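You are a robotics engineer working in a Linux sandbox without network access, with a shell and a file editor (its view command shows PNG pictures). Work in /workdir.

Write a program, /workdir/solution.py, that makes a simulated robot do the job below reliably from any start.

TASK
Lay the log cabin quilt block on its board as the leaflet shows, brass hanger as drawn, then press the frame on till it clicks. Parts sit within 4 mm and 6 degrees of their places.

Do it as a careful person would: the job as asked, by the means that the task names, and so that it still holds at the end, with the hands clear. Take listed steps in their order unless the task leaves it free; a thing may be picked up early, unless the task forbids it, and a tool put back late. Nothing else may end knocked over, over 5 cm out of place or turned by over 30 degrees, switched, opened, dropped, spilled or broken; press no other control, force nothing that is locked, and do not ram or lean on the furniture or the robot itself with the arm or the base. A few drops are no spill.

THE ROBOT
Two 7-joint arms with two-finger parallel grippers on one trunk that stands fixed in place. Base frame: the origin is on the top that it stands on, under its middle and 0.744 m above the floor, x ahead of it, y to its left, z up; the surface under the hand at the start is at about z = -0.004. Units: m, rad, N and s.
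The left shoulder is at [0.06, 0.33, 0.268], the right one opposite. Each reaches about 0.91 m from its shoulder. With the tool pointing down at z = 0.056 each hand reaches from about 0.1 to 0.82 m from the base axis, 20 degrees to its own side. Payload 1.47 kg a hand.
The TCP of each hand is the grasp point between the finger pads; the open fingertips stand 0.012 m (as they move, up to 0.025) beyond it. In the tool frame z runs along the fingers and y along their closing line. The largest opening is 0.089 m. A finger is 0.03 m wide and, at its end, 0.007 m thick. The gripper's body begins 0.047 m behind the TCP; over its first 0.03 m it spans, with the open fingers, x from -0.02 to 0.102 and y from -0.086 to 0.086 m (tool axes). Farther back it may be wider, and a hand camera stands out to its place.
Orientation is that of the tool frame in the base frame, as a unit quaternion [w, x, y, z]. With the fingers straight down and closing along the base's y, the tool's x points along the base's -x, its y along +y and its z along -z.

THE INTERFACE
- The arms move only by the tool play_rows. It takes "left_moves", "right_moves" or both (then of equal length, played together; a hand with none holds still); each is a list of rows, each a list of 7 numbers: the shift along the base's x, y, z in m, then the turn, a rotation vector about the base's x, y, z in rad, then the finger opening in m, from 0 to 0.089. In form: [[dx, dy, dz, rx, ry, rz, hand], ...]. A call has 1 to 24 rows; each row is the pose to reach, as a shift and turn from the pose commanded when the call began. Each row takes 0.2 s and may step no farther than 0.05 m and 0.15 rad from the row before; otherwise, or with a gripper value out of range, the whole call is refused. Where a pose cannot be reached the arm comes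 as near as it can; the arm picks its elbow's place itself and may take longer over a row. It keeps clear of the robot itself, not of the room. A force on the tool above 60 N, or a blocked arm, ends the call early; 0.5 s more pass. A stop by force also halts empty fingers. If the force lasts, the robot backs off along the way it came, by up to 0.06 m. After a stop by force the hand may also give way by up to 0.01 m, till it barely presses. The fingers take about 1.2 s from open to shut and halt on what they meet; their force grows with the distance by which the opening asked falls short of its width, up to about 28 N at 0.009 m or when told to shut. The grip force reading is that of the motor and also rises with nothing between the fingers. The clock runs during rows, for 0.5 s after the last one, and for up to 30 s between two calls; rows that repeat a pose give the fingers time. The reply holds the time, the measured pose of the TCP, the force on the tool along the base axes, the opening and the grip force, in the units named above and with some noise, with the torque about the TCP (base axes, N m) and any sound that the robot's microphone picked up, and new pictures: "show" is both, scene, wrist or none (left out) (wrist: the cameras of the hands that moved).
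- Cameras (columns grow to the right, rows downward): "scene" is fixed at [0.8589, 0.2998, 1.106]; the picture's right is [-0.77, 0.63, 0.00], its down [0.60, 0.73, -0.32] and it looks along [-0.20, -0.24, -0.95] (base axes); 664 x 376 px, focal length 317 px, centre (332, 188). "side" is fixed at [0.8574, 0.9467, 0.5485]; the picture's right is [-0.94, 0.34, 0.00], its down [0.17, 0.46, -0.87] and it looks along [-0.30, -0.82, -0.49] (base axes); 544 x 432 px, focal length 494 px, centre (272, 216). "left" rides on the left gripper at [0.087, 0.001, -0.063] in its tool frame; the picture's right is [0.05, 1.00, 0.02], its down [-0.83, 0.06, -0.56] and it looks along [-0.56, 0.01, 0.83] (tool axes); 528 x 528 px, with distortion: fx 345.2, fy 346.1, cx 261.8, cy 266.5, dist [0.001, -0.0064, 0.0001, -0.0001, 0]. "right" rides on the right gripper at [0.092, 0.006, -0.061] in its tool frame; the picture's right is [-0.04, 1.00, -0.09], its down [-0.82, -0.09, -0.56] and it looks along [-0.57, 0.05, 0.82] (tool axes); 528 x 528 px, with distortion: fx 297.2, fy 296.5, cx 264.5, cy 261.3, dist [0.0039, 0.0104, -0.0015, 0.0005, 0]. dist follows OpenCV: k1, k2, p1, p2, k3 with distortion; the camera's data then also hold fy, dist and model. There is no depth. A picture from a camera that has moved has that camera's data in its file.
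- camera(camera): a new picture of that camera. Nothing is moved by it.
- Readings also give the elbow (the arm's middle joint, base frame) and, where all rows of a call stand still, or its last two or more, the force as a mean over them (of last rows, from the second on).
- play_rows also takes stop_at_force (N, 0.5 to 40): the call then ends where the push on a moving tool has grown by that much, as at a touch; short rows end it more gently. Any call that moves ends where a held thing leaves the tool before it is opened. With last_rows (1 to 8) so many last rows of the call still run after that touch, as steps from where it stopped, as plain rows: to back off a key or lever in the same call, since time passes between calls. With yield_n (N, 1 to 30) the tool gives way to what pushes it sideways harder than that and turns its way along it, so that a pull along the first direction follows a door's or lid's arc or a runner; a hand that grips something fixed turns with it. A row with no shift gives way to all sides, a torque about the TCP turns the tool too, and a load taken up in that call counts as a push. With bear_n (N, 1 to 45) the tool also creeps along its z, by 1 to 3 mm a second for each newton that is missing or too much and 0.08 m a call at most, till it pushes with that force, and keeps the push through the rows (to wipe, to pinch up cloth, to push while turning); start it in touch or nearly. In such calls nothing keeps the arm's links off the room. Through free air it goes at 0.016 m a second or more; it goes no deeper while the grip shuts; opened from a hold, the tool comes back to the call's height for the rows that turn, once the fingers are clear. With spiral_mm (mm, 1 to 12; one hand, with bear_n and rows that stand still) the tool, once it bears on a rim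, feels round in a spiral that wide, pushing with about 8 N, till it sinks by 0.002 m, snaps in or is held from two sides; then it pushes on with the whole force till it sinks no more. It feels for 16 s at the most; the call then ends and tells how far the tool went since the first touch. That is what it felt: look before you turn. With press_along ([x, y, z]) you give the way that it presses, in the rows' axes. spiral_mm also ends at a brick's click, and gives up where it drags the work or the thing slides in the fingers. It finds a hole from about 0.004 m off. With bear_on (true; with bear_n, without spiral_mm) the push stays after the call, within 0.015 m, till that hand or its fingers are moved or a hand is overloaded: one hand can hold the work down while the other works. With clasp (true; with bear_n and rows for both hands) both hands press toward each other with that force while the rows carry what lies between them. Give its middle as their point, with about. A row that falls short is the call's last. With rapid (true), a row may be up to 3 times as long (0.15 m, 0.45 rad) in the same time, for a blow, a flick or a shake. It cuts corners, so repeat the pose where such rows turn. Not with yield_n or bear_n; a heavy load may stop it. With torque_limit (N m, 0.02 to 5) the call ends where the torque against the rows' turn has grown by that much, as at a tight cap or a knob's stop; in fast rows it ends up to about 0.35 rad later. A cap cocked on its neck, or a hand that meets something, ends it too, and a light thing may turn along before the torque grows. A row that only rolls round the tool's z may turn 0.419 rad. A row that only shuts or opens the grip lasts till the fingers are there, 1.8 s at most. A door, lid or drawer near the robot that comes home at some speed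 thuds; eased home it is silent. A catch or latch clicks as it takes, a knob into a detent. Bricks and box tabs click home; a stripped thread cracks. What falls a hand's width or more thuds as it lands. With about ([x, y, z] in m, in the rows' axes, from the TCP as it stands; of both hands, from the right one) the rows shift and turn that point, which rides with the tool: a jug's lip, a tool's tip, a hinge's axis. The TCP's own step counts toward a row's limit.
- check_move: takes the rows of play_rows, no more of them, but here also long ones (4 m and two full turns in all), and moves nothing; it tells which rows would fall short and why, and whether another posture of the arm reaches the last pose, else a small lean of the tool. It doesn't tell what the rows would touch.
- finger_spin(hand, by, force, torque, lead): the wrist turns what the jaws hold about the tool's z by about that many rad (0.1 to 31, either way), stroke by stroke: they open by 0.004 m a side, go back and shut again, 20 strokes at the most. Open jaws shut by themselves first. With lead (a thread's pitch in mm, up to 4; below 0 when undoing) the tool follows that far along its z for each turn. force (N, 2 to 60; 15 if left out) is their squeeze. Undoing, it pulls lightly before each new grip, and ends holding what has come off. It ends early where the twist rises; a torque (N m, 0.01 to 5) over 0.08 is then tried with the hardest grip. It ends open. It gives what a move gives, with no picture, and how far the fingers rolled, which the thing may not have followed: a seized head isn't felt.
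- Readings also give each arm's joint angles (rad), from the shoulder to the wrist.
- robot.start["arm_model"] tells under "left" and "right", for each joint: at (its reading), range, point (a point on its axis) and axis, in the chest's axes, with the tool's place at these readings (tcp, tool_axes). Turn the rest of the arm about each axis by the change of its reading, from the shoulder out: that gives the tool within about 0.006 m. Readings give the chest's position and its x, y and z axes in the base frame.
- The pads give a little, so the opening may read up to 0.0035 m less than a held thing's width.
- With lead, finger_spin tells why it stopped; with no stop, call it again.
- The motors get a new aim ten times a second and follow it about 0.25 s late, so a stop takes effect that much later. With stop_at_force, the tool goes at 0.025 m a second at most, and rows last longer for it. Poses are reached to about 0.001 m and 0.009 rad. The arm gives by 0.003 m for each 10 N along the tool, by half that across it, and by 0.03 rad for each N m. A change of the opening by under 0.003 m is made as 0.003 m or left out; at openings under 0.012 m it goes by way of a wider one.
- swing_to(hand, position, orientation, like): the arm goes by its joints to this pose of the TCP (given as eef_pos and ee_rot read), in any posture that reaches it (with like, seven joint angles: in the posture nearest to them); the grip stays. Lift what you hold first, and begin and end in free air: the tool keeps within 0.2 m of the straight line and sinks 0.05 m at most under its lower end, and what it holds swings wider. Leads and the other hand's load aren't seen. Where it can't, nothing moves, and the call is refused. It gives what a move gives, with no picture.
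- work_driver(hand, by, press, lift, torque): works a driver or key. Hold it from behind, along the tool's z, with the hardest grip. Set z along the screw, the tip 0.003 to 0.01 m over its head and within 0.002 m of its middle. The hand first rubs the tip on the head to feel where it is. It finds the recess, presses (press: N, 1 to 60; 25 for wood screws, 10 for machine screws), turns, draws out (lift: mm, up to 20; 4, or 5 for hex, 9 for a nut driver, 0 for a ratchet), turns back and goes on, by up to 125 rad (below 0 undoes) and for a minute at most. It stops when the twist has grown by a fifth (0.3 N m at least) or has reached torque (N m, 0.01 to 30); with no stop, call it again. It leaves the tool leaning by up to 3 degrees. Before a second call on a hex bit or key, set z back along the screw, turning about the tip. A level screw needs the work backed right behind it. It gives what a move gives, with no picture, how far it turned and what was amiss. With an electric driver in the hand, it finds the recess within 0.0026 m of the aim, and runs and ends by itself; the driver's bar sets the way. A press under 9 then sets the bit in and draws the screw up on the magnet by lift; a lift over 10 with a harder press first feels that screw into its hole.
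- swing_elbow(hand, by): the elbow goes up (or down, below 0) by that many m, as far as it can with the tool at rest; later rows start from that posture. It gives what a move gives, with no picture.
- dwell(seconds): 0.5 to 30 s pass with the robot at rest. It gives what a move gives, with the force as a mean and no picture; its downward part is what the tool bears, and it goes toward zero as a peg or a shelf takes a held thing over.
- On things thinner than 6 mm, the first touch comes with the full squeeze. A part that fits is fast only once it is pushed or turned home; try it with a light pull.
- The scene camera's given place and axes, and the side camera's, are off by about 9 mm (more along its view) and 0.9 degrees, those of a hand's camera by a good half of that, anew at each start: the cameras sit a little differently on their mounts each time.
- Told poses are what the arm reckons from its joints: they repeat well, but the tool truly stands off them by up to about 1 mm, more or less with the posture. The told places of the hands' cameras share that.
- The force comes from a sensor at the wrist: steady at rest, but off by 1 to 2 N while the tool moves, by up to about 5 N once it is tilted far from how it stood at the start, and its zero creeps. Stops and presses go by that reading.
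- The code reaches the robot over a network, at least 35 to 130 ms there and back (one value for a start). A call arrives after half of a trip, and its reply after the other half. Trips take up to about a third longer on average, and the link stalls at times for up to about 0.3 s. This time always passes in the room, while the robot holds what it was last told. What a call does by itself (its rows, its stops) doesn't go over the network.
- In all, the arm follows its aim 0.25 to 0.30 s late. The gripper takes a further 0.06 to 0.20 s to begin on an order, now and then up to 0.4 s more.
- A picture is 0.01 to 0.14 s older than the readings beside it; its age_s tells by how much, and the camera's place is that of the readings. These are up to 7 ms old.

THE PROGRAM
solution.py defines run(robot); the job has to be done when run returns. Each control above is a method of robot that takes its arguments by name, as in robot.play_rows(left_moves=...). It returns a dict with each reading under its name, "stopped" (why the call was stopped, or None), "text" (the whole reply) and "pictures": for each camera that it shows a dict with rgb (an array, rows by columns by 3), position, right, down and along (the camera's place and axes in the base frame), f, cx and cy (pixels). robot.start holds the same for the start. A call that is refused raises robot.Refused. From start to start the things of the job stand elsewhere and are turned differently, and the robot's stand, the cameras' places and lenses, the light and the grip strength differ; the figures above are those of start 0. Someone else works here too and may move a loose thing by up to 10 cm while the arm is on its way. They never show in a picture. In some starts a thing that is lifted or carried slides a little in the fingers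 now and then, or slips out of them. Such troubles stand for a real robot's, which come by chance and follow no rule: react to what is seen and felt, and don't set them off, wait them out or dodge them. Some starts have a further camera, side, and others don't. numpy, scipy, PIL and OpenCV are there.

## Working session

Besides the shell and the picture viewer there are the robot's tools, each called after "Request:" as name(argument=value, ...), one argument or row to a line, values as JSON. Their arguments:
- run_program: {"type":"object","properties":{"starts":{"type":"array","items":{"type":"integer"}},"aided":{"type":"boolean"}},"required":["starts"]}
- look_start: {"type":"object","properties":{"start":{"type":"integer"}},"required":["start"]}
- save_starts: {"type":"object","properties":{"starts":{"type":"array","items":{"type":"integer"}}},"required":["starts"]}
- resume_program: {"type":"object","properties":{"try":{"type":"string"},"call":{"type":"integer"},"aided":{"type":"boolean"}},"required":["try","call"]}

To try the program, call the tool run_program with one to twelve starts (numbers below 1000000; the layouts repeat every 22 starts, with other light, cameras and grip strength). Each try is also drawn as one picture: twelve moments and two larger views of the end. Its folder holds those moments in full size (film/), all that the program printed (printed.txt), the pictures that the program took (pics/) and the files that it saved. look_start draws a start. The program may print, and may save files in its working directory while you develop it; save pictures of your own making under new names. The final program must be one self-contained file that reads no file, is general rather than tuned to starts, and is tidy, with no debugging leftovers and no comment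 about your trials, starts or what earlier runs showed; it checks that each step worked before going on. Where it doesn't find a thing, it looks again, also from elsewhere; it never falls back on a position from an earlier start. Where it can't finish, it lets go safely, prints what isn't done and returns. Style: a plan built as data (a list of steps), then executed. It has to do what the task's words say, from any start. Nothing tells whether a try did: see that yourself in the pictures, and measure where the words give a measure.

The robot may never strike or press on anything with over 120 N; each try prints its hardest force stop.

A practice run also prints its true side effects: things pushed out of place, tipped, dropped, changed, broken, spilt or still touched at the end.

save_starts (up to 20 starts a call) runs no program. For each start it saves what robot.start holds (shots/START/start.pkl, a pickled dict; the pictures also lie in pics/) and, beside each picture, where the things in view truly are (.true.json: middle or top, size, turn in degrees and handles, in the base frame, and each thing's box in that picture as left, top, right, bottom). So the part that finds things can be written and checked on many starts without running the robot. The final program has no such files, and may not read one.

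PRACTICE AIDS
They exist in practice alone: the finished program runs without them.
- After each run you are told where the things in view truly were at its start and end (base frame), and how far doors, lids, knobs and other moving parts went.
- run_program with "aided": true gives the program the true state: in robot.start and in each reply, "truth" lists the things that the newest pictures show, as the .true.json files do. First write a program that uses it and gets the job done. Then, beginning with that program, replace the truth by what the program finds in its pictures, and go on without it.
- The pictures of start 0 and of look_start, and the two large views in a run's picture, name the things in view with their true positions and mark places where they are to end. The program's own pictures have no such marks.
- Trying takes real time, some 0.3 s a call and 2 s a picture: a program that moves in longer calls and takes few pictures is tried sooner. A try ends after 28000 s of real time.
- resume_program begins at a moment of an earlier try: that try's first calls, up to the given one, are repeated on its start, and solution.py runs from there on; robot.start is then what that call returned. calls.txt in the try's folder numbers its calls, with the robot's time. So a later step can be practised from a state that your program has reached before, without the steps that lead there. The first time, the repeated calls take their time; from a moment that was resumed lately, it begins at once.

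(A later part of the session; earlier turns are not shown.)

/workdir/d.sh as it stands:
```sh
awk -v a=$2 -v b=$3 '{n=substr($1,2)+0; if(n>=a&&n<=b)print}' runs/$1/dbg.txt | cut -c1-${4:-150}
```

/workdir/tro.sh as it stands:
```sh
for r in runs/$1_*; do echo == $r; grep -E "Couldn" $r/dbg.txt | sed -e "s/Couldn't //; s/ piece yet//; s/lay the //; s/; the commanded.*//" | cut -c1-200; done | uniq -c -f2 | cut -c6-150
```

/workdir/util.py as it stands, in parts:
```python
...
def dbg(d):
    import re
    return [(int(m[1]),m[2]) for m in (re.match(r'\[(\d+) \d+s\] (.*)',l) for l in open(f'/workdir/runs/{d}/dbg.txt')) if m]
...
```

Request:
run_program(
  starts=[34,36,37,38,39,42,43,44,46,50,51,52],
  aided=true,
)

```text
start 34: the program ran to its end; ended at 1313 s after 826 calls; force stops 0; side effects: none; picture: runs/033_start34/film.png
truly, at the start (base frame, m): hearth square middle [0.678, -0.218, 0.005], turned -57.0 degrees; quilt strip middle [0.589, 0.653, 0.001], turned 97.0 degrees; quilt strip middle [0.672, 0.421, 0.005], turned -115.0 degrees; quilt strip middle [0.539, -0.088, 0.005], turned 114.0 degrees; quilt strip middle [0.489, -0.23, 0.005], turned -74.0 degrees; quilt strip middle [0.677, -0.057, 0.005], turned 93.0 degrees; quilt strip middle [0.464, -0.114, 0.005], turned -69.0 degrees; quilt strip middle [0.716, -0.172, 0.005], turned -50.0 degrees; quilt strip middle [0.662, 0.537, 0.005], turned -81.0 degrees; quilt strip middle [0.557, -0.207, 0.005], turned -79.0 degrees; quilt strip middle [0.629, -0.086, 0.005], turned 98.0 degrees; quilt strip middle [0.607, 0.452, 0.005], turned -78.0 degrees; quilt strip middle [0.592, -0.146, 0.005], turned -87.0 degrees; block frame middle [0.458, 0.48, 0.009], turned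 -81.0 degrees; backing board middle [0.56, 0.165, 0.003], turned 120.0 degrees; leaflet middle [0.257, -0.185, 0.125], turned 102.0 degrees
truly, at the end (base frame, m): hearth square middle [0.578, 0.163, 0.014], turned -148.0 degrees; quilt strip middle [0.56, 0.192, 0.014], turned 33.0 degrees; quilt strip middle [0.544, 0.155, 0.014], turned 123.0 degrees; quilt strip middle [0.587, 0.131, 0.014], turned -147.0 degrees; quilt strip middle [0.606, 0.181, 0.014], turned -57.0 degrees; quilt strip middle [0.548, 0.209, 0.014], turned -147.0 degrees; quilt strip middle [0.526, 0.144, 0.014], turned -57.0 degrees; quilt strip middle [0.598, 0.113, 0.014], turned -147.0 degrees; quilt strip middle [0.623, 0.192, 0.014], turned 123.0 degrees; quilt strip middle [0.537, 0.226, 0.014], turned -147.0 degrees; quilt strip middle [0.509, 0.133, 0.014], turned 123.0 degrees; quilt strip middle [0.609, 0.096, 0.014], turned 33.0 degrees; quilt strip middle [0.64, 0.204, 0.014], turned 123.0 degrees; block frame middle [0.577, 0.164, 0.017], turned -58.0 degrees; yellow t-shirt middle [0.189, 0.594, 0.024], its own corners (two of the hem, then the upper outer ends) [[0.267, 0.607, -0.006], [0.196, 0.591, -0.006], [0.13, 0.687, -0.007], [0.252, 0.524, -0.007]], the middle of its top edge [0.103, 0.608, -0.003], 20% lying open
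MB 321 real 1587 0 [826 1313s] The block is laid and the frame has clicked on.

start 36: the program ran to its end; ended at 962 s after 648 calls; force stops 0; side effects: none; picture: runs/033_start36/film.png
truly, at the start (base frame, m): hearth square middle [0.599, -0.31, 0.011], turned -74.0 degrees; quilt strip middle [0.502, 0.618, 0.007], turned -155.0 degrees; quilt strip middle [0.62, 0.327, 0.011], turned 70.0 degrees; quilt strip middle [0.493, -0.151, 0.011], turned 90.0 degrees; quilt strip middle [0.627, -0.157, 0.011], turned 106.0 degrees; quilt strip middle [0.441, -0.299, 0.011], turned 93.0 degrees; quilt strip middle [0.642, -0.301, 0.011], turned -79.0 degrees; quilt strip middle [0.425, -0.157, 0.011], turned 107.0 degrees; quilt strip middle [0.511, -0.287, 0.011], turned 126.0 degrees; quilt strip middle [0.623, 0.456, 0.011], turned 85.0 degrees; quilt strip middle [0.582, 0.389, 0.011], turned 86.0 degrees; quilt strip middle [0.592, -0.171, 0.011], turned 110.0 degrees; quilt strip middle [0.546, -0.208, 0.011], turned -86.0 degrees; block frame middle [0.458, 0.451, 0.014], turned -97.0 degrees; strip tray middle [0.542, -0.232, 0.005], turned 97.0 degrees; leaflet middle [0.253, -0.27, 0.131], turned 88.0 degrees
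truly, at the end (base frame, m): hearth square middle [0.508, 0.046, 0.019], turned -83.0 degrees; quilt strip middle [0.503, 0.077, 0.019], turned -173.0 degrees; quilt strip middle [0.475, 0.053, 0.019], turned -83.0 degrees; quilt strip middle [0.502, 0.015, 0.019], turned 7.0 degrees; quilt strip middle [0.538, 0.051, 0.019], turned -83.0 degrees; quilt strip middle [0.502, 0.097, 0.019], turned -173.0 degrees; quilt strip middle [0.456, 0.05, 0.019], turned 97.0 degrees; quilt strip middle [0.504, -0.005, 0.019], turned 7.0 degrees; quilt strip middle [0.558, 0.053, 0.019], turned -83.0 degrees; quilt strip middle [0.5, 0.116, 0.019], turned 7.0 degrees; quilt strip middle [0.436, 0.048, 0.019], turned -83.0 degrees; quilt strip middle [0.507, -0.025, 0.019], turned -173.0 degrees; quilt strip middle [0.578, 0.056, 0.019], turned -83.0 degrees; block frame middle [0.508, 0.047, 0.022], turned -83.0 degrees; yellow t-shirt middle [0.204, 0.561, 0.031], its own corners (two of the hem, then the upper outer ends) [[0.283, 0.568, 0.0], [0.211, 0.557, 0.0], [0.152, 0.658, 0.0], [0.261, 0.486, 0.0]], the middle of its top edge [0.12, 0.581, 0.004], 20% lying open
MB 324 real 1288 0 [648 962s] The block is laid and the frame has clicked on.

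start 37: the program ran to its end; ended at 1144 s after 736 calls; force stops 0; side effects: none; picture: runs/033_start37/film.png
truly, at the start (base frame, m): hearth square middle [0.574, -0.306, 0.009], turned 173.0 degrees; quilt strip middle [0.524, 0.601, 0.004], turned -165.0 degrees; quilt strip middle [0.633, 0.37, 0.009], turned -64.0 degrees; quilt strip middle [0.484, -0.153, 0.009], turned 105.0 degrees; quilt strip middle [0.614, -0.112, 0.009], turned 110.0 degrees; quilt strip middle [0.444, -0.278, 0.009], turned 83.0 degrees; quilt strip middle [0.646, -0.243, 0.009], turned -95.0 degrees; quilt strip middle [0.411, -0.156, 0.009], turned -80.0 degrees; quilt strip middle [0.489, -0.263, 0.009], turned -83.0 degrees; quilt strip middle [0.617, 0.495, 0.009], turned -98.0 degrees; quilt strip middle [0.57, 0.409, 0.009], turned 97.0 degrees; quilt strip middle [0.581, -0.169, 0.009], turned 103.0 degrees; quilt strip middle [0.526, -0.19, 0.009], turned -89.0 degrees; block frame middle [0.432, 0.416, 0.012], turned -83.0 degrees; backing board middle [0.536, 0.096, 0.006], turned 127.0 degrees; leaflet middle [0.244, -0.238, 0.129], turned 104.0 degrees
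truly, at the end (base frame, m): hearth square middle [0.546, 0.104, 0.017], turned -142.0 degrees; quilt strip middle [0.525, 0.127, 0.017], turned -143.0 degrees; quilt strip middle [0.513, 0.092, 0.017], turned -52.0 degrees; quilt strip middle [0.557, 0.073, 0.017], turned -142.0 degrees; quilt strip middle [0.57, 0.122, 0.017], turned 128.0 degrees; quilt strip middle [0.514, 0.145, 0.017], turned 38.0 degrees; quilt strip middle [0.498, 0.079, 0.017], turned 128.0 degrees; quilt strip middle [0.569, 0.057, 0.017], turned 38.0 degrees; quilt strip middle [0.586, 0.135, 0.017], turned -52.0 degrees; quilt strip middle [0.501, 0.16, 0.017], turned -142.0 degrees; quilt strip middle [0.482, 0.066, 0.017], turned 128.0 degrees; quilt strip middle [0.581, 0.04, 0.017], turned -142.0 degrees; quilt strip middle [0.602, 0.147, 0.017], turned -52.0 degrees; block frame middle [0.545, 0.103, 0.02], turned -52.0 degrees; yellow t-shirt middle [0.147, 0.548, 0.028], its own corners (two of the hem, then the upper outer ends) [[0.225, 0.561, -0.002], [0.154, 0.544, -0.003], [0.088, 0.64, -0.003], [0.21, 0.477, -0.003]], the middle of its top edge [0.061, 0.561, 0.001], 20% lying open
MB 324 real 1360 3 [736 1144s] The block is laid and the frame has clicked on.

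start 38: the program ran to its end; ended at 1210 s after 760 calls; force stops 0; side effects: none; picture: runs/033_start38/film.png
truly, at the start (base frame, m): hearth square middle [0.566, -0.149, 0.012], turned -114.0 degrees; quilt strip middle [0.612, 0.761, 0.008], turned 18.0 degrees; quilt strip middle [0.694, 0.487, 0.012], turned 112.0 degrees; quilt strip middle [0.513, 0.026, 0.012], turned -124.0 degrees; quilt strip middle [0.657, -0.014, 0.012], turned 70.0 degrees; quilt strip middle [0.432, -0.092, 0.012], turned 85.0 degrees; quilt strip middle [0.622, -0.148, 0.012], turned -115.0 degrees; quilt strip middle [0.451, 0.038, 0.012], turned -98.0 degrees; quilt strip middle [0.475, -0.121, 0.012], turned 65.0 degrees; quilt strip middle [0.678, 0.645, 0.012], turned 93.0 degrees; quilt strip middle [0.598, -0.044, 0.012], turned -97.0 degrees; quilt strip middle [0.645, 0.531, 0.012], turned -83.0 degrees; quilt strip middle [0.543, -0.046, 0.012], turned -98.0 degrees; block frame middle [0.495, 0.562, 0.015], turned 7.0 degrees; strip tray middle [0.537, -0.059, 0.006], turned 79.0 degrees; leaflet middle [0.232, 0.002, 0.133], turned 73.0 degrees
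truly, at the end (base frame, m): hearth square middle [0.611, 0.234, 0.019], turned -107.0 degrees; quilt strip middle [0.621, 0.261, 0.019], turned -17.0 degrees; quilt strip middle [0.586, 0.253, 0.019], turned -108.0 degrees; quilt strip middle [0.592, 0.209, 0.019], turned 162.0 degrees; quilt strip middle [0.639, 0.225, 0.019], turned -108.0 degrees; quilt strip middle [0.626, 0.279, 0.019], turned 162.0 degrees; quilt strip middle [0.568, 0.258, 0.019], turned -108.0 degrees; quilt strip middle [0.587, 0.191, 0.019], turned -18.0 degrees; quilt strip middle [0.657, 0.22, 0.019], turned -108.0 degrees; quilt strip middle [0.632, 0.297, 0.019], turned -18.0 degrees; quilt strip middle [0.55, 0.264, 0.019], turned 72.0 degrees; quilt strip middle [0.581, 0.174, 0.019], turned 162.0 degrees; quilt strip middle [0.674, 0.213, 0.019], turned 72.0 degrees; block frame middle [0.611, 0.234, 0.022], turned -18.0 degrees; yellow t-shirt middle [0.222, 0.717, 0.032], its own corners (two of the hem, then the upper outer ends) [[0.301, 0.725, 0.001], [0.229, 0.713, 0.001], [0.169, 0.814, 0.001], [0.28, 0.643, 0.001]], the middle of its top edge [0.138, 0.736, 0.005], 20% lying open
MB 320 real 1495 4 [760 1210s] The block is laid and the frame has clicked on.

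start 39: the program ran to its end; ended at 991 s after 663 calls; force stops 0; side effects: none; picture: runs/033_start39/film.png
truly, at the start (base frame, m): hearth square middle [0.593, -0.341, 0.011], turned -94.0 degrees; quilt strip middle [0.586, 0.555, 0.007], turned 38.0 degrees; quilt strip middle [0.518, -0.179, 0.011], turned 93.0 degrees; quilt strip middle [0.698, 0.29, 0.011], turned -92.0 degrees; quilt strip middle [0.656, -0.218, 0.011], turned -113.0 degrees; quilt strip middle [0.435, -0.319, 0.011], turned -107.0 degrees; quilt strip middle [0.452, -0.18, 0.011], turned 78.0 degrees; quilt strip middle [0.652, -0.341, 0.011], turned -102.0 degrees; quilt strip middle [0.704, 0.439, 0.011], turned -91.0 degrees; quilt strip middle [0.498, -0.309, 0.011], turned -101.0 degrees; quilt strip middle [0.612, -0.209, 0.011], turned -102.0 degrees; quilt strip middle [0.649, 0.329, 0.011], turned -95.0 degrees; quilt strip middle [0.561, -0.238, 0.011], turned -106.0 degrees; block frame middle [0.51, 0.383, 0.015], turned -87.0 degrees; leaflet middle [0.269, -0.282, 0.132], turned 81.0 degrees; backing board middle [0.522, 0.033, 0.009], turned 82.0 degrees
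truly, at the end (base frame, m): hearth square middle [0.538, 0.025, 0.019], turned -97.0 degrees; quilt strip middle [0.541, 0.056, 0.019], turned -7.0 degrees; quilt strip middle [0.508, 0.038, 0.019], turned 83.0 degrees; quilt strip middle [0.524, -0.004, 0.019], turned -7.0 degrees; quilt strip middle [0.567, 0.022, 0.019], turned -97.0 degrees; quilt strip middle [0.544, 0.075, 0.019], turned 173.0 degrees; quilt strip middle [0.488, 0.041, 0.019], turned 83.0 degrees; quilt strip middle [0.521, -0.023, 0.019], turned 173.0 degrees; quilt strip middle [0.586, 0.02, 0.019], turned 83.0 degrees; quilt strip middle [0.545, 0.095, 0.019], turned 173.0 degrees; quilt strip middle [0.469, 0.044, 0.019], turned -97.0 degrees; quilt strip middle [0.519, -0.043, 0.019], turned 173.0 degrees; quilt strip middle [0.606, 0.017, 0.019], turned -97.0 degrees; block frame middle [0.536, 0.026, 0.023], turned -97.0 degrees; yellow t-shirt middle [0.263, 0.547, 0.031], its own corners (two of the hem, then the upper outer ends) [[0.342, 0.549, 0.001], [0.27, 0.542, 0.001], [0.217, 0.647, 0.0], [0.315, 0.468, 0.0]], the middle of its top edge [0.18, 0.572, 0.004], 20% lying open
MB 322 real 1269 0 [663 990s] The block is laid and the frame has clicked on.

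start 42: the program ran to its end; ended at 1046 s after 668 calls; force stops 0; side effects: none; picture: runs/033_start42/film.png
truly, at the start (base frame, m): hearth square middle [0.563, -0.401, 0.011], turned 172.0 degrees; quilt strip middle [0.644, 0.512, 0.007], turned -42.0 degrees; quilt strip middle [0.7, 0.24, 0.011], turned -122.0 degrees; quilt strip middle [0.52, -0.227, 0.011], turned 73.0 degrees; quilt strip middle [0.421, -0.318, 0.011], turned -91.0 degrees; quilt strip middle [0.653, -0.239, 0.011], turned -94.0 degrees; quilt strip middle [0.637, -0.39, 0.016], turned 59.0 degrees; quilt strip middle [0.469, -0.209, 0.011], turned -118.0 degrees; quilt strip middle [0.488, -0.324, 0.011], turned -94.0 degrees; quilt strip middle [0.687, 0.396, 0.011], turned -87.0 degrees; quilt strip middle [0.623, 0.264, 0.011], turned 84.0 degrees; quilt strip middle [0.586, -0.292, 0.011], turned 70.0 degrees; quilt strip middle [0.538, -0.294, 0.011], turned -104.0 degrees; block frame middle [0.489, 0.335, 0.014], turned -93.0 degrees; strip tray middle [0.538, -0.294, 0.005], turned 76.0 degrees; leaflet middle [0.258, -0.217, 0.132], turned 85.0 degrees
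truly, at the end (base frame, m): hearth square middle [0.585, 0.012, 0.019], turned 168.0 degrees; quilt strip middle [0.59, 0.042, 0.019], turned -12.0 degrees; quilt strip middle [0.558, 0.028, 0.019], turned 78.0 degrees; quilt strip middle [0.57, -0.014, 0.019], turned -12.0 degrees; quilt strip middle [0.614, 0.008, 0.019], turned -102.0 degrees; quilt strip middle [0.595, 0.061, 0.019], turned 168.0 degrees; quilt strip middle [0.539, 0.033, 0.019], turned 78.0 degrees; quilt strip middle [0.566, -0.032, 0.019], turned 168.0 degrees; quilt strip middle [0.632, 0.004, 0.019], turned -102.0 degrees; quilt strip middle [0.599, 0.079, 0.019], turned 168.0 degrees; quilt strip middle [0.521, 0.036, 0.019], turned -102.0 degrees; quilt strip middle [0.562, -0.051, 0.019], turned -12.0 degrees; quilt strip middle [0.65, 0.0, 0.019], turned -102.0 degrees; block frame middle [0.584, 0.013, 0.022], turned -102.0 degrees; yellow t-shirt middle [0.255, 0.503, 0.031], its own corners (two of the hem, then the upper outer ends) [[0.335, 0.503, 0.001], [0.262, 0.499, 0.001], [0.212, 0.604, 0.0], [0.305, 0.423, 0.0]], the middle of its top edge [0.173, 0.531, 0.004], 20% lying open
MB 319 real 1338 0 [668 1046s] The block is laid and the frame has clicked on.

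start 43: the program ran to its end; ended at 1433 s after 920 calls; force stops 0; side effects: none; picture: runs/033_start43/film.png
truly, at the start (base frame, m): hearth square middle [0.653, -0.177, 0.003], turned -82.0 degrees; quilt strip middle [0.591, 0.765, -0.001], turned 16.0 degrees; quilt strip middle [0.626, 0.462, 0.003], turned -79.0 degrees; quilt strip middle [0.508, -0.024, 0.003], turned 101.0 degrees; quilt strip middle [0.67, -0.024, 0.003], turned -90.0 degrees; quilt strip middle [0.502, -0.188, 0.003], turned -68.0 degrees; quilt strip middle [0.701, -0.127, 0.003], turned 117.0 degrees; quilt strip middle [0.46, -0.034, 0.003], turned -80.0 degrees; quilt strip middle [0.596, 0.633, 0.003], turned 112.0 degrees; quilt strip middle [0.556, -0.12, 0.003], turned -68.0 degrees; quilt strip middle [0.567, 0.5, 0.003], turned 82.0 degrees; quilt strip middle [0.624, -0.036, 0.003], turned 100.0 degrees; quilt strip middle [0.595, -0.064, 0.003], turned -81.0 degrees; block frame middle [0.432, 0.551, 0.006], turned -86.0 degrees; leaflet middle [0.253, -0.171, 0.124], turned 86.0 degrees; backing board middle [0.465, 0.233, 0.001], turned 58.0 degrees
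truly, at the end (base frame, m): hearth square middle [0.474, 0.223, 0.011], turned -31.0 degrees; quilt strip middle [0.489, 0.249, 0.011], turned -31.0 degrees; quilt strip middle [0.452, 0.247, 0.011], turned 59.0 degrees; quilt strip middle [0.45, 0.202, 0.011], turned 149.0 degrees; quilt strip middle [0.5, 0.208, 0.011], turned 59.0 degrees; quilt strip middle [0.5, 0.266, 0.011], turned -31.0 degrees; quilt strip middle [0.436, 0.258, 0.011], turned -121.0 degrees; quilt strip middle [0.439, 0.186, 0.011], turned -31.0 degrees; quilt strip middle [0.516, 0.198, 0.011], turned -121.0 degrees; quilt strip middle [0.509, 0.283, 0.011], turned -31.0 degrees; quilt strip middle [0.419, 0.268, 0.011], turned 59.0 degrees; quilt strip middle [0.429, 0.169, 0.011], turned -31.0 degrees; quilt strip middle [0.532, 0.187, 0.011], turned 59.0 degrees; block frame middle [0.473, 0.224, 0.014], turned -122.0 degrees; yellow t-shirt middle [0.17, 0.664, 0.023], its own corners (two of the hem, then the upper outer ends) [[0.248, 0.678, -0.008], [0.178, 0.661, -0.008], [0.109, 0.756, -0.008], [0.234, 0.595, -0.008]], the middle of its top edge [0.084, 0.676, -0.004], 20% lying open
MB 320 real 1706 4 [920 1433s] The block is laid and the frame has clicked on.

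start 44: the program ran to its end; ended at 1033 s after 651 calls; force stops 0; side effects: none; picture: runs/033_start44/film.png
truly, at the start (base frame, m): hearth square middle [0.629, -0.373, 0.009], turned 26.0 degrees; quilt strip middle [0.536, 0.537, 0.005], turned -121.0 degrees; quilt strip middle [0.636, 0.264, 0.008], turned 119.0 degrees; quilt strip middle [0.522, -0.21, 0.009], turned -82.0 degrees; quilt strip middle [0.683, -0.257, 0.009], turned -101.0 degrees; quilt strip middle [0.457, -0.383, 0.009], turned 87.0 degrees; quilt strip middle [0.695, -0.376, 0.009], turned -68.0 degrees; quilt strip middle [0.447, -0.23, 0.009], turned 99.0 degrees; quilt strip middle [0.523, -0.334, 0.009], turned -88.0 degrees; quilt strip middle [0.633, 0.384, 0.008], turned -83.0 degrees; quilt strip middle [0.628, -0.253, 0.009], turned -88.0 degrees; quilt strip middle [0.587, 0.298, 0.008], turned -97.0 degrees; quilt strip middle [0.562, -0.308, 0.009], turned -91.0 degrees; block frame middle [0.444, 0.367, 0.012], turned -94.0 degrees; leaflet middle [0.25, -0.281, 0.129], turned 99.0 degrees; backing board middle [0.501, 0.002, 0.007], turned 93.0 degrees
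truly, at the end (base frame, m): hearth square middle [0.517, 0.003, 0.017], turned 4.0 degrees; quilt strip middle [0.515, 0.036, 0.017], turned -176.0 degrees; quilt strip middle [0.484, 0.011, 0.017], turned 94.0 degrees; quilt strip middle [0.51, -0.03, 0.017], turned -176.0 degrees; quilt strip middle [0.55, 0.005, 0.017], turned -86.0 degrees; quilt strip middle [0.514, 0.057, 0.017], turned -176.0 degrees; quilt strip middle [0.463, 0.011, 0.017], turned 94.0 degrees; quilt strip middle [0.511, -0.051, 0.017], turned 4.0 degrees; quilt strip middle [0.571, 0.008, 0.017], turned 94.0 degrees; quilt strip middle [0.512, 0.078, 0.017], turned 4.0 degrees; quilt strip middle [0.442, 0.009, 0.017], turned -86.0 degrees; quilt strip middle [0.512, -0.071, 0.017], turned -176.0 degrees; quilt strip middle [0.592, 0.008, 0.017], turned -86.0 degrees; block frame middle [0.517, 0.004, 0.021], turned -86.0 degrees; yellow t-shirt middle [0.191, 0.472, 0.028], its own corners (two of the hem, then the upper outer ends) [[0.27, 0.484, -0.002], [0.199, 0.468, -0.002], [0.133, 0.565, -0.003], [0.253, 0.4, -0.003]], the middle of its top edge [0.106, 0.486, 0.001], 20% lying open
MB 319 real 1374 0 [651 1033s] The block is laid and the frame has clicked on.

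start 46: the program ran to its end; ended at 1594 s after 807 calls; force stops 0; side effects: none; picture: runs/033_start46/film.png
truly, at the start (base frame, m): hearth square middle [0.589, -0.273, 0.004], turned -17.0 degrees; quilt strip middle [0.637, 0.519, 0.004], turned 137.0 degrees; quilt strip middle [0.49, -0.103, 0.004], turned -157.0 degrees; quilt strip middle [0.709, 0.371, 0.004], turned -68.0 degrees; quilt strip middle [0.676, -0.123, 0.004], turned 116.0 degrees; quilt strip middle [0.423, -0.276, 0.004], turned 109.0 degrees; quilt strip middle [0.425, -0.115, 0.004], turned -81.0 degrees; quilt strip middle [0.656, -0.263, 0.004], turned -40.0 degrees; quilt strip middle [0.69, 0.519, 0.004], turned 97.0 degrees; quilt strip middle [0.473, -0.239, 0.004], turned 124.0 degrees; quilt strip middle [0.598, -0.147, 0.004], turned -76.0 degrees; quilt strip middle [0.647, 0.419, 0.004], turned -89.0 degrees; quilt strip middle [0.543, -0.206, 0.004], turned -87.0 degrees; block frame middle [0.51, 0.418, 0.007], turned -78.0 degrees; leaflet middle [0.24, -0.171, 0.126], turned 91.0 degrees; strip tray middle [0.552, -0.195, -0.001], turned 88.0 degrees
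truly, at the end (base frame, m): hearth square middle [0.593, -0.277, 0.004], turned -16.0 degrees; quilt strip middle [0.637, 0.519, 0.004], turned 137.0 degrees; quilt strip middle [0.491, -0.109, 0.004], turned -156.0 degrees; quilt strip middle [0.713, 0.369, 0.004], turned -71.0 degrees; quilt strip middle [0.677, -0.126, 0.004], turned 117.0 degrees; quilt strip middle [0.427, -0.283, 0.004], turned 110.0 degrees; quilt strip middle [0.426, -0.122, 0.004], turned -80.0 degrees; quilt strip middle [0.66, -0.266, 0.004], turned -39.0 degrees; quilt strip middle [0.69, 0.519, 0.004], turned 97.0 degrees; quilt strip middle [0.476, -0.245, 0.004], turned 125.0 degrees; quilt strip middle [0.599, -0.151, 0.004], turned -75.0 degrees; quilt strip middle [0.666, 0.418, 0.004], turned -94.0 degrees; quilt strip middle [0.453, -0.028, 0.0], turned 176.0 degrees; block frame middle [0.51, 0.418, 0.007], turned -78.0 degrees; yellow t-shirt middle [0.269, 0.606, 0.025], its own corners (two of the hem, then the upper outer ends) [[0.348, 0.606, -0.006], [0.276, 0.601, -0.006], [0.226, 0.707, -0.006], [0.319, 0.526, -0.006]], the middle of its top edge [0.187, 0.633, -0.002], 20% lying open
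MB 440 real 1782 17 [807 1594s] Not done: lay the purple 8 x 1 piece; lay the purple 7 x 1

start 50: the program ran to its end; ended at 1385 s after 836 calls; force stops 0; side effects: none; picture: runs/033_start50/film.png
truly, at the start (base frame, m): hearth square middle [0.566, -0.338, 0.007], turned -48.0 degrees; quilt strip middle [0.587, 0.587, 0.004], turned -87.0 degrees; quilt strip middle [0.493, -0.137, 0.007], turned 110.0 degrees; quilt strip middle [0.736, 0.304, 0.008], turned -102.0 degrees; quilt strip middle [0.424, -0.311, 0.007], turned 68.0 degrees; quilt strip middle [0.621, -0.172, 0.007], turned -83.0 degrees; quilt strip middle [0.636, -0.312, 0.007], turned -83.0 degrees; quilt strip middle [0.433, -0.142, 0.007], turned -97.0 degrees; quilt strip middle [0.478, -0.264, 0.007], turned -75.0 degrees; quilt strip middle [0.714, 0.419, 0.008], turned 81.0 degrees; quilt strip middle [0.584, -0.176, 0.007], turned -90.0 degrees; quilt strip middle [0.67, 0.358, 0.008], turned -99.0 degrees; quilt strip middle [0.531, -0.232, 0.007], turned 85.0 degrees; block frame middle [0.527, 0.402, 0.011], turned 175.0 degrees; leaflet middle [0.233, -0.241, 0.128], turned 85.0 degrees; strip tray middle [0.531, -0.232, 0.001], turned 87.0 degrees
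truly, at the end (base frame, m): hearth square middle [0.508, 0.081, 0.016], turned -18.0 degrees; quilt strip middle [0.519, 0.11, 0.016], turned 161.0 degrees; quilt strip middle [0.482, 0.1, 0.016], turned -109.0 degrees; quilt strip middle [0.49, 0.054, 0.016], turned 161.0 degrees; quilt strip middle [0.538, 0.072, 0.016], turned 71.0 degrees; quilt strip middle [0.524, 0.129, 0.016], turned 161.0 degrees; quilt strip middle [0.464, 0.107, 0.016], turned 71.0 degrees; quilt strip middle [0.483, 0.036, 0.016], turned 161.0 degrees; quilt strip middle [0.557, 0.065, 0.016], turned 71.0 degrees; quilt strip middle [0.531, 0.148, 0.016], turned -19.0 degrees; quilt strip middle [0.445, 0.113, 0.016], turned -109.0 degrees; quilt strip middle [0.476, 0.017, 0.016], turned 161.0 degrees; quilt strip middle [0.575, 0.058, 0.016], turned 71.0 degrees; block frame middle [0.508, 0.081, 0.019], turned 161.0 degrees; yellow t-shirt middle [0.289, 0.583, 0.027], its own corners (two of the hem, then the upper outer ends) [[0.368, 0.582, -0.003], [0.296, 0.578, -0.003], [0.247, 0.685, -0.003], [0.338, 0.502, -0.003]], the middle of its top edge [0.207, 0.612, 0.0], 20% lying open
MB 319 real 1709 7 [836 1385s] The block is laid and the frame has clicked on.

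start 51: the program ran to its end; ended at 1002 s after 660 calls; force stops 0; side effects: none; picture: runs/033_start51/film.png
truly, at the start (base frame, m): hearth square middle [0.603, -0.382, 0.012], turned 99.0 degrees; quilt strip middle [0.586, 0.43, 0.012], turned 136.0 degrees; quilt strip middle [0.501, -0.196, 0.012], turned -93.0 degrees; quilt strip middle [0.625, 0.345, 0.012], turned 61.0 degrees; quilt strip middle [0.46, -0.337, 0.012], turned -99.0 degrees; quilt strip middle [0.68, -0.246, 0.012], turned -101.0 degrees; quilt strip middle [0.45, -0.213, 0.012], turned -88.0 degrees; quilt strip middle [0.672, -0.366, 0.012], turned 87.0 degrees; quilt strip middle [0.626, 0.504, 0.008], turned 180.0 degrees; quilt strip middle [0.511, -0.329, 0.012], turned -92.0 degrees; quilt strip middle [0.578, 0.319, 0.012], turned 87.0 degrees; quilt strip middle [0.607, -0.257, 0.012], turned -99.0 degrees; quilt strip middle [0.561, -0.318, 0.012], turned -98.0 degrees; block frame middle [0.443, 0.337, 0.015], turned -88.0 degrees; leaflet middle [0.256, -0.254, 0.132], turned 92.0 degrees; strip tray middle [0.561, -0.293, 0.005], turned 84.0 degrees
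truly, at the end (base frame, m): hearth square middle [0.584, -0.003, 0.021], turned 152.0 degrees; quilt strip middle [0.556, 0.011, 0.021], turned -119.0 degrees; quilt strip middle [0.559, -0.027, 0.021], turned 151.0 degrees; quilt strip middle [0.608, -0.028, 0.021], turned 61.0 degrees; quilt strip middle [0.6, 0.025, 0.021], turned 151.0 degrees; quilt strip middle [0.538, 0.023, 0.021], turned -119.0 degrees; quilt strip middle [0.55, -0.045, 0.021], turned 151.0 degrees; quilt strip middle [0.626, -0.039, 0.021], turned 61.0 degrees; quilt strip middle [0.61, 0.043, 0.021], turned 151.0 degrees; quilt strip middle [0.519, 0.032, 0.021], turned -119.0 degrees; quilt strip middle [0.539, -0.063, 0.021], turned -29.0 degrees; quilt strip middle [0.644, -0.049, 0.021], turned -119.0 degrees; quilt strip middle [0.62, 0.061, 0.021], turned 151.0 degrees; block frame middle [0.584, -0.003, 0.024], turned -119.0 degrees; yellow t-shirt middle [0.195, 0.467, 0.031], its own corners (two of the hem, then the upper outer ends) [[0.274, 0.477, 0.001], [0.202, 0.464, 0.001], [0.14, 0.562, 0.001], [0.255, 0.394, 0.001]], the middle of its top edge [0.11, 0.484, 0.005], 20% lying open
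MB 321 real 1345 0 [660 1002s] The block is laid and the frame has clicked on.

start 52: the program ran to its end; ended at 814 s after 449 calls; force stops 0; side effects: none; picture: runs/033_start52/film.png
truly, at the start (base frame, m): hearth square middle [0.575, -0.185, 0.008], turned 1.0 degrees; quilt strip middle [0.549, 0.712, 0.004], turned -13.0 degrees; quilt strip middle [0.698, 0.417, 0.008], turned 74.0 degrees; quilt strip middle [0.503, 0.007, 0.008], turned -85.0 degrees; quilt strip middle [0.649, -0.068, 0.008], turned -115.0 degrees; quilt strip middle [0.447, -0.159, 0.008], turned -1.0 degrees; quilt strip middle [0.455, -0.008, 0.008], turned 101.0 degrees; quilt strip middle [0.627, -0.167, 0.008], turned 82.0 degrees; quilt strip middle [0.69, 0.572, 0.008], turned -87.0 degrees; quilt strip middle [0.486, -0.251, 0.004], turned -3.0 degrees; quilt strip middle [0.64, 0.471, 0.008], turned -98.0 degrees; quilt strip middle [0.606, -0.084, 0.008], turned -116.0 degrees; quilt strip middle [0.536, -0.095, 0.008], turned -104.0 degrees; block frame middle [0.51, 0.515, 0.011], turned -95.0 degrees; leaflet middle [0.235, -0.161, 0.129], turned 86.0 degrees; strip tray middle [0.545, -0.094, 0.003], turned 79.0 degrees
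truly, at the end (base frame, m): hearth square middle [0.575, -0.185, 0.008], turned 1.0 degrees; quilt strip middle [0.549, 0.712, 0.004], turned -13.0 degrees; quilt strip middle [0.698, 0.417, 0.008], turned 74.0 degrees; quilt strip middle [0.503, 0.007, 0.008], turned -85.0 degrees; quilt strip middle [0.649, -0.068, 0.008], turned -115.0 degrees; quilt strip middle [0.447, -0.159, 0.008], turned -1.0 degrees; quilt strip middle [0.455, -0.008, 0.008], turned 101.0 degrees; quilt strip middle [0.627, -0.167, 0.008], turned 82.0 degrees; quilt strip middle [0.69, 0.572, 0.008], turned -87.0 degrees; quilt strip middle [0.486, -0.251, 0.004], turned -3.0 degrees; quilt strip middle [0.64, 0.471, 0.008], turned -98.0 degrees; quilt strip middle [0.606, -0.084, 0.008], turned -116.0 degrees; quilt strip middle [0.535, -0.099, 0.008], turned -104.0 degrees; block frame middle [0.51, 0.515, 0.011], turned -95.0 degrees; yellow t-shirt middle [0.251, 0.691, 0.028], its own corners (two of the hem, then the upper outer ends) [[0.33, 0.692, -0.002], [0.258, 0.686, -0.002], [0.205, 0.791, -0.003], [0.303, 0.612, -0.003]], the middle of its top edge [0.168, 0.716, 0.001], 20% lying open
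MB 321 real 1119 12 [449 814s] Not done: lay the purple 8 x 1 piece; lay the purple 7 x 1
```

```bash
cd /workdir; sh tro.sh 033
```

```text
 3 == runs/033_start34
 1 [135 246s] purple 8 x 1: the left arm didn't arrive (it fell short)
 1 [379 609s] pink 5 x 1: nothing was felt there
 1 [409 659s] pink 5 x 1: the right arm didn't arrive (it fell short)
 1 == runs/033_start38
 1 [74 157s] purple 8 x 1: it isn't under the fingers
 3 [558 867s] cream 2 x 1: it slid in the fingers
 3 == runs/033_start39
 1 [357 557s] blue 5 x 1: it didn't go in
 3 [676 1038s] cream 2 x 1: it slid in the fingers
 2 == runs/033_start44
 5 [42 64s] find the board and its hanger yet: the pictures of the board disagree
 3 [338 610s] purple 8 x 1: the purple 8 x 1 piece wasn't found
 1 [465 881s] purple 8 x 1: the fingers had no room beside it
 3 [502 957s] purple 8 x 1: the purple 8 x 1 piece wasn't found
 3 [605 1185s] purple 8 x 1: the fingers had no room beside it
 1 [747 1472s] purple 8 x 1: the purple 8 x 1 piece wasn't found
 1 [796 1572s] purple 8 x 1: the board isn't where it was
 1 == runs/033_start50
 2 [117 224s] purple 7 x 1: it slid in the fingers
 1 [406 683s] pink 4 x 1: it slid in the fingers
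 1 [472 793s] teal 4 x 1: it slid in the fingers
 1 [583 972s] cream 3 x 1: it slid in the fingers
 1 [646 1074s] cream 2 x 1: it slid in the fingers
 1 [710 1184s] red 2 x 2: it slid in the fingers
 2 == runs/033_start51
12 [81 164s] purple 8 x 1: the board isn't where it was
```

```bash
cd /workdir && sh d.sh 033_start52 0 175 170 | grep -v "^\[[0-9]* [0-9]*s\] cal"
```

```text
[23 30s] board 0.8973962664604187 [0.5762 0.2379 0.    ]
[42 65s] mount [-0.0026 -0.0019  0.012  -0.0005  0.0013  0.0001] [ 0.573   0.2368 -0.0024] 0.9607161536001074 0.34733144110858055
[42 65s] hanger [0.2601 0.0167 0.0153 0.0205]
[59 93s] mount [-0.0038 -0.0013 -0.0051  0.0006 -0.0021  0.0101] [ 0.5721  0.2365 -0.0024] 0.9568419242286712 0.23287376095910475
[59 93s] hanger [0.3098 0.0137 0.0088 0.0089]
[59 93s] purple 8 x 1 piece 0.96 [ 0.5358 -0.0964  0.0082]
[59 93s] purple 7 x 1 piece 1.0 [ 0.6061 -0.0849  0.0097]
[59 93s] yellow 7 x 1 piece 1.0 [0.6397 0.4704 0.0117]
[59 93s] yellow 6 x 1 piece 0.97 [ 0.4852 -0.2517  0.0078]
[59 93s] blue 6 x 1 piece 0.9 [0.6911 0.5706 0.0086]
[59 93s] blue 5 x 1 piece 0.91 [ 0.6253 -0.1673  0.0086]
[59 93s] pink 5 x 1 piece 1.0 [ 0.4549 -0.0077  0.0068]
[59 93s] pink 4 x 1 piece 1.0 [ 0.4461 -0.1606  0.0058]
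[59 93s] teal 4 x 1 piece 1.0 [ 0.6488 -0.0693  0.0109]
[59 93s] teal 3 x 1 piece 0.99 [0.5013 0.0042 0.0076]
[59 93s] cream 3 x 1 piece 0.91 [0.6986 0.4163 0.011 ]
[59 93s] cream 2 x 1 piece 0.9 [0.5499 0.7122 0.0019]
[59 93s] red 2 x 2 piece 1.0 [ 0.5755 -0.1858  0.0086]
[59 93s]      square 0.67 0.95 [0.511  0.5146 0.0062]
[59 93s]      square 0.74 0.64 [0.5331 0.5111 0.0034]
[59 93s]      square 0.25 0.4 [ 0.2396 -0.0981  0.0038]
[59 93s]      square 0.25 0.21 [ 0.207  -0.0345  0.0009]
[59 93s]      square 0.29 0.2 [0.0588 0.1733 0.0003]
[59 93s] frame 0.8 [0.511  0.5146 0.0062]
[59 93s] LAY purple 8 x 1 piece
[66 137s]    close left 0.99 [ 0.5362 -0.0954  0.0096] [0.3912 0.9404 1.3348]
[70 148s]    top -0.16 4.2
[73 151s]    hover 0.78 2.73 [-0.1169 -0.7076  0.    ] 0.0
[76 156s]    gap 0.0188 0.0188 8.9
[77 156s]    held 0.88 [-0.0573  0.0189  0.9824] [ 0.     -0.0072 -0.0033] [-0.5323 -0.0181 22.7391]
[81 164s]      slip [0 0] 0.96 0.96
[81 164s]    board [0.38] [-0.4708 -0.9532] -0.0053
[81 164s] Couldn't lay the purple 8 x 1 piece yet: the board isn't where it was
[87 178s]    put [ 0.5359 -0.0959  0.0126]
[94 188s]    board [0.95, 0.95] [ 0.498  -1.0506] -0.0027
[94 188s] hanger [0.2857 0.0208 0.0201 0.0198]
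[94 188s] LAY purple 8 x 1 piece
[98 194s]    close left 0.99 [ 0.5356 -0.0966  0.0103] [-0.3201 -0.7579  0.1561]
[102 205s]    top -1.13 3.96
[105 207s]    hover 0.78 2.74 [-0.1863  0.4267  0.    ] 0.001
[108 212s]    gap 0.0188 0.0188 8.0
[109 212s]    held 0.72 [ 0.1649 -0.4709  0.3506] [0.     0.0045 0.0008] [ 0.3954  0.4506 24.2776]
[113 219s]      slip [0 0] 0.96 0.96
[113 219s]    board [0.53] [1.1351 0.2402] 0.0012
[115 221s]      slip [0 0] 0.92 0.92
[115 221s]    board [0.37] [ 0.1084 -0.7508] 0.0015
[115 221s] Couldn't lay the purple 8 x 1 piece yet: the board isn't where it was
[120 234s]    put [ 0.5359 -0.0963  0.012 ]
[127 244s]    board [0.96, 0.96] [-1.4685 -0.479 ] -0.0012
[127 244s] hanger [0.2897 0.0201 0.0234 0.0217]
[127 244s] LAY purple 8 x 1 piece
[131 250s]    close left 1.0 [ 0.5364 -0.0962  0.0108] [0.4225 0.1694 1.287 ]
[135 264s]    top -1.72 3.87
[138 267s]    hover 0.61 2.57 [-0.9125  0.2978  0.    ] 0.0001
[141 271s]    gap 0.0188 0.0188 7.6
[142 271s]    held 0.83 [-0.0033 -0.078   1.3789] [-0.     -0.0066  0.0003] [-0.3092  0.0746 23.6942]
[146 278s]      slip [0 0] 0.96 0.96
[146 278s]    board [0.37] [-0.9727 -0.5833] 0.0048
[146 278s] Couldn't lay the purple 8 x 1 piece yet: the board isn't where it was
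[152 292s]    put [ 0.5354 -0.0972  0.013 ]
[159 303s]    board [0.94, 0.94] [-0.023   0.2009] -0.0003
[159 303s] hanger [0.294  0.022  0.0224 0.02  ]
[159 303s] LAY purple 8 x 1 piece
[163 309s]    close left 1.0 [ 0.5362 -0.0974  0.0076] [ 0.7689 -0.1597 -2.9645]
[167 319s]    top 1.54 3.96
[170 322s]    hover 0.78 2.73 [-0.4731 -0.5936  0.    ] 0.0064
[173 326s]    gap 0.0188 0.0188 7.5
[174 326s]    held 0.83 [ 0.295  -0.211   1.5529] [-0.     -0.0073 -0.0022] [ 0.5277  0.2019 23.632 ]
```

```bash
cd /workdir && cat > tro.sh <<'E'
for r in runs/$1_*; do echo "  == $r"; grep -E "Couldn" $r/dbg.txt | sed -e "s/Couldn't //; s/ piece yet//; s/lay the //; s/; the commanded.*//" | cut -c1-200 | uniq -c -f2 | cut -c6-150; done
E
cat fits.py; python fits.py 033_start52 81 94 115 146
```

```text
"usage: fits.py run[:mountrun] i j k ... [run2 ...]  -> v/b.png"
from util import *
import sys
exec(code()); ims=[]
for a in sys.argv[1:]:
    if 'start' in a:
        run=a.split(':')[0]; L=loadlog(run); M=mounts(a.split(':')[-1]); F=pickle.load(open(f'runs/{run}/fits.pkl','rb')); continue
    i=int(a); v=view_of(L,i,M)
    B=[Body(f[1] if isinstance(f[1],str) else Piece(*f[1]),*f[2:5]) for f in F if f[0]==i]
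    im=draw(v,B,outline); cv2.putText(im,f'{run} {i}',(2,520),0,.5,(255,255,255),1); ims.append(im)
save('b.png',grid(ims,min(3,len(ims))))
```

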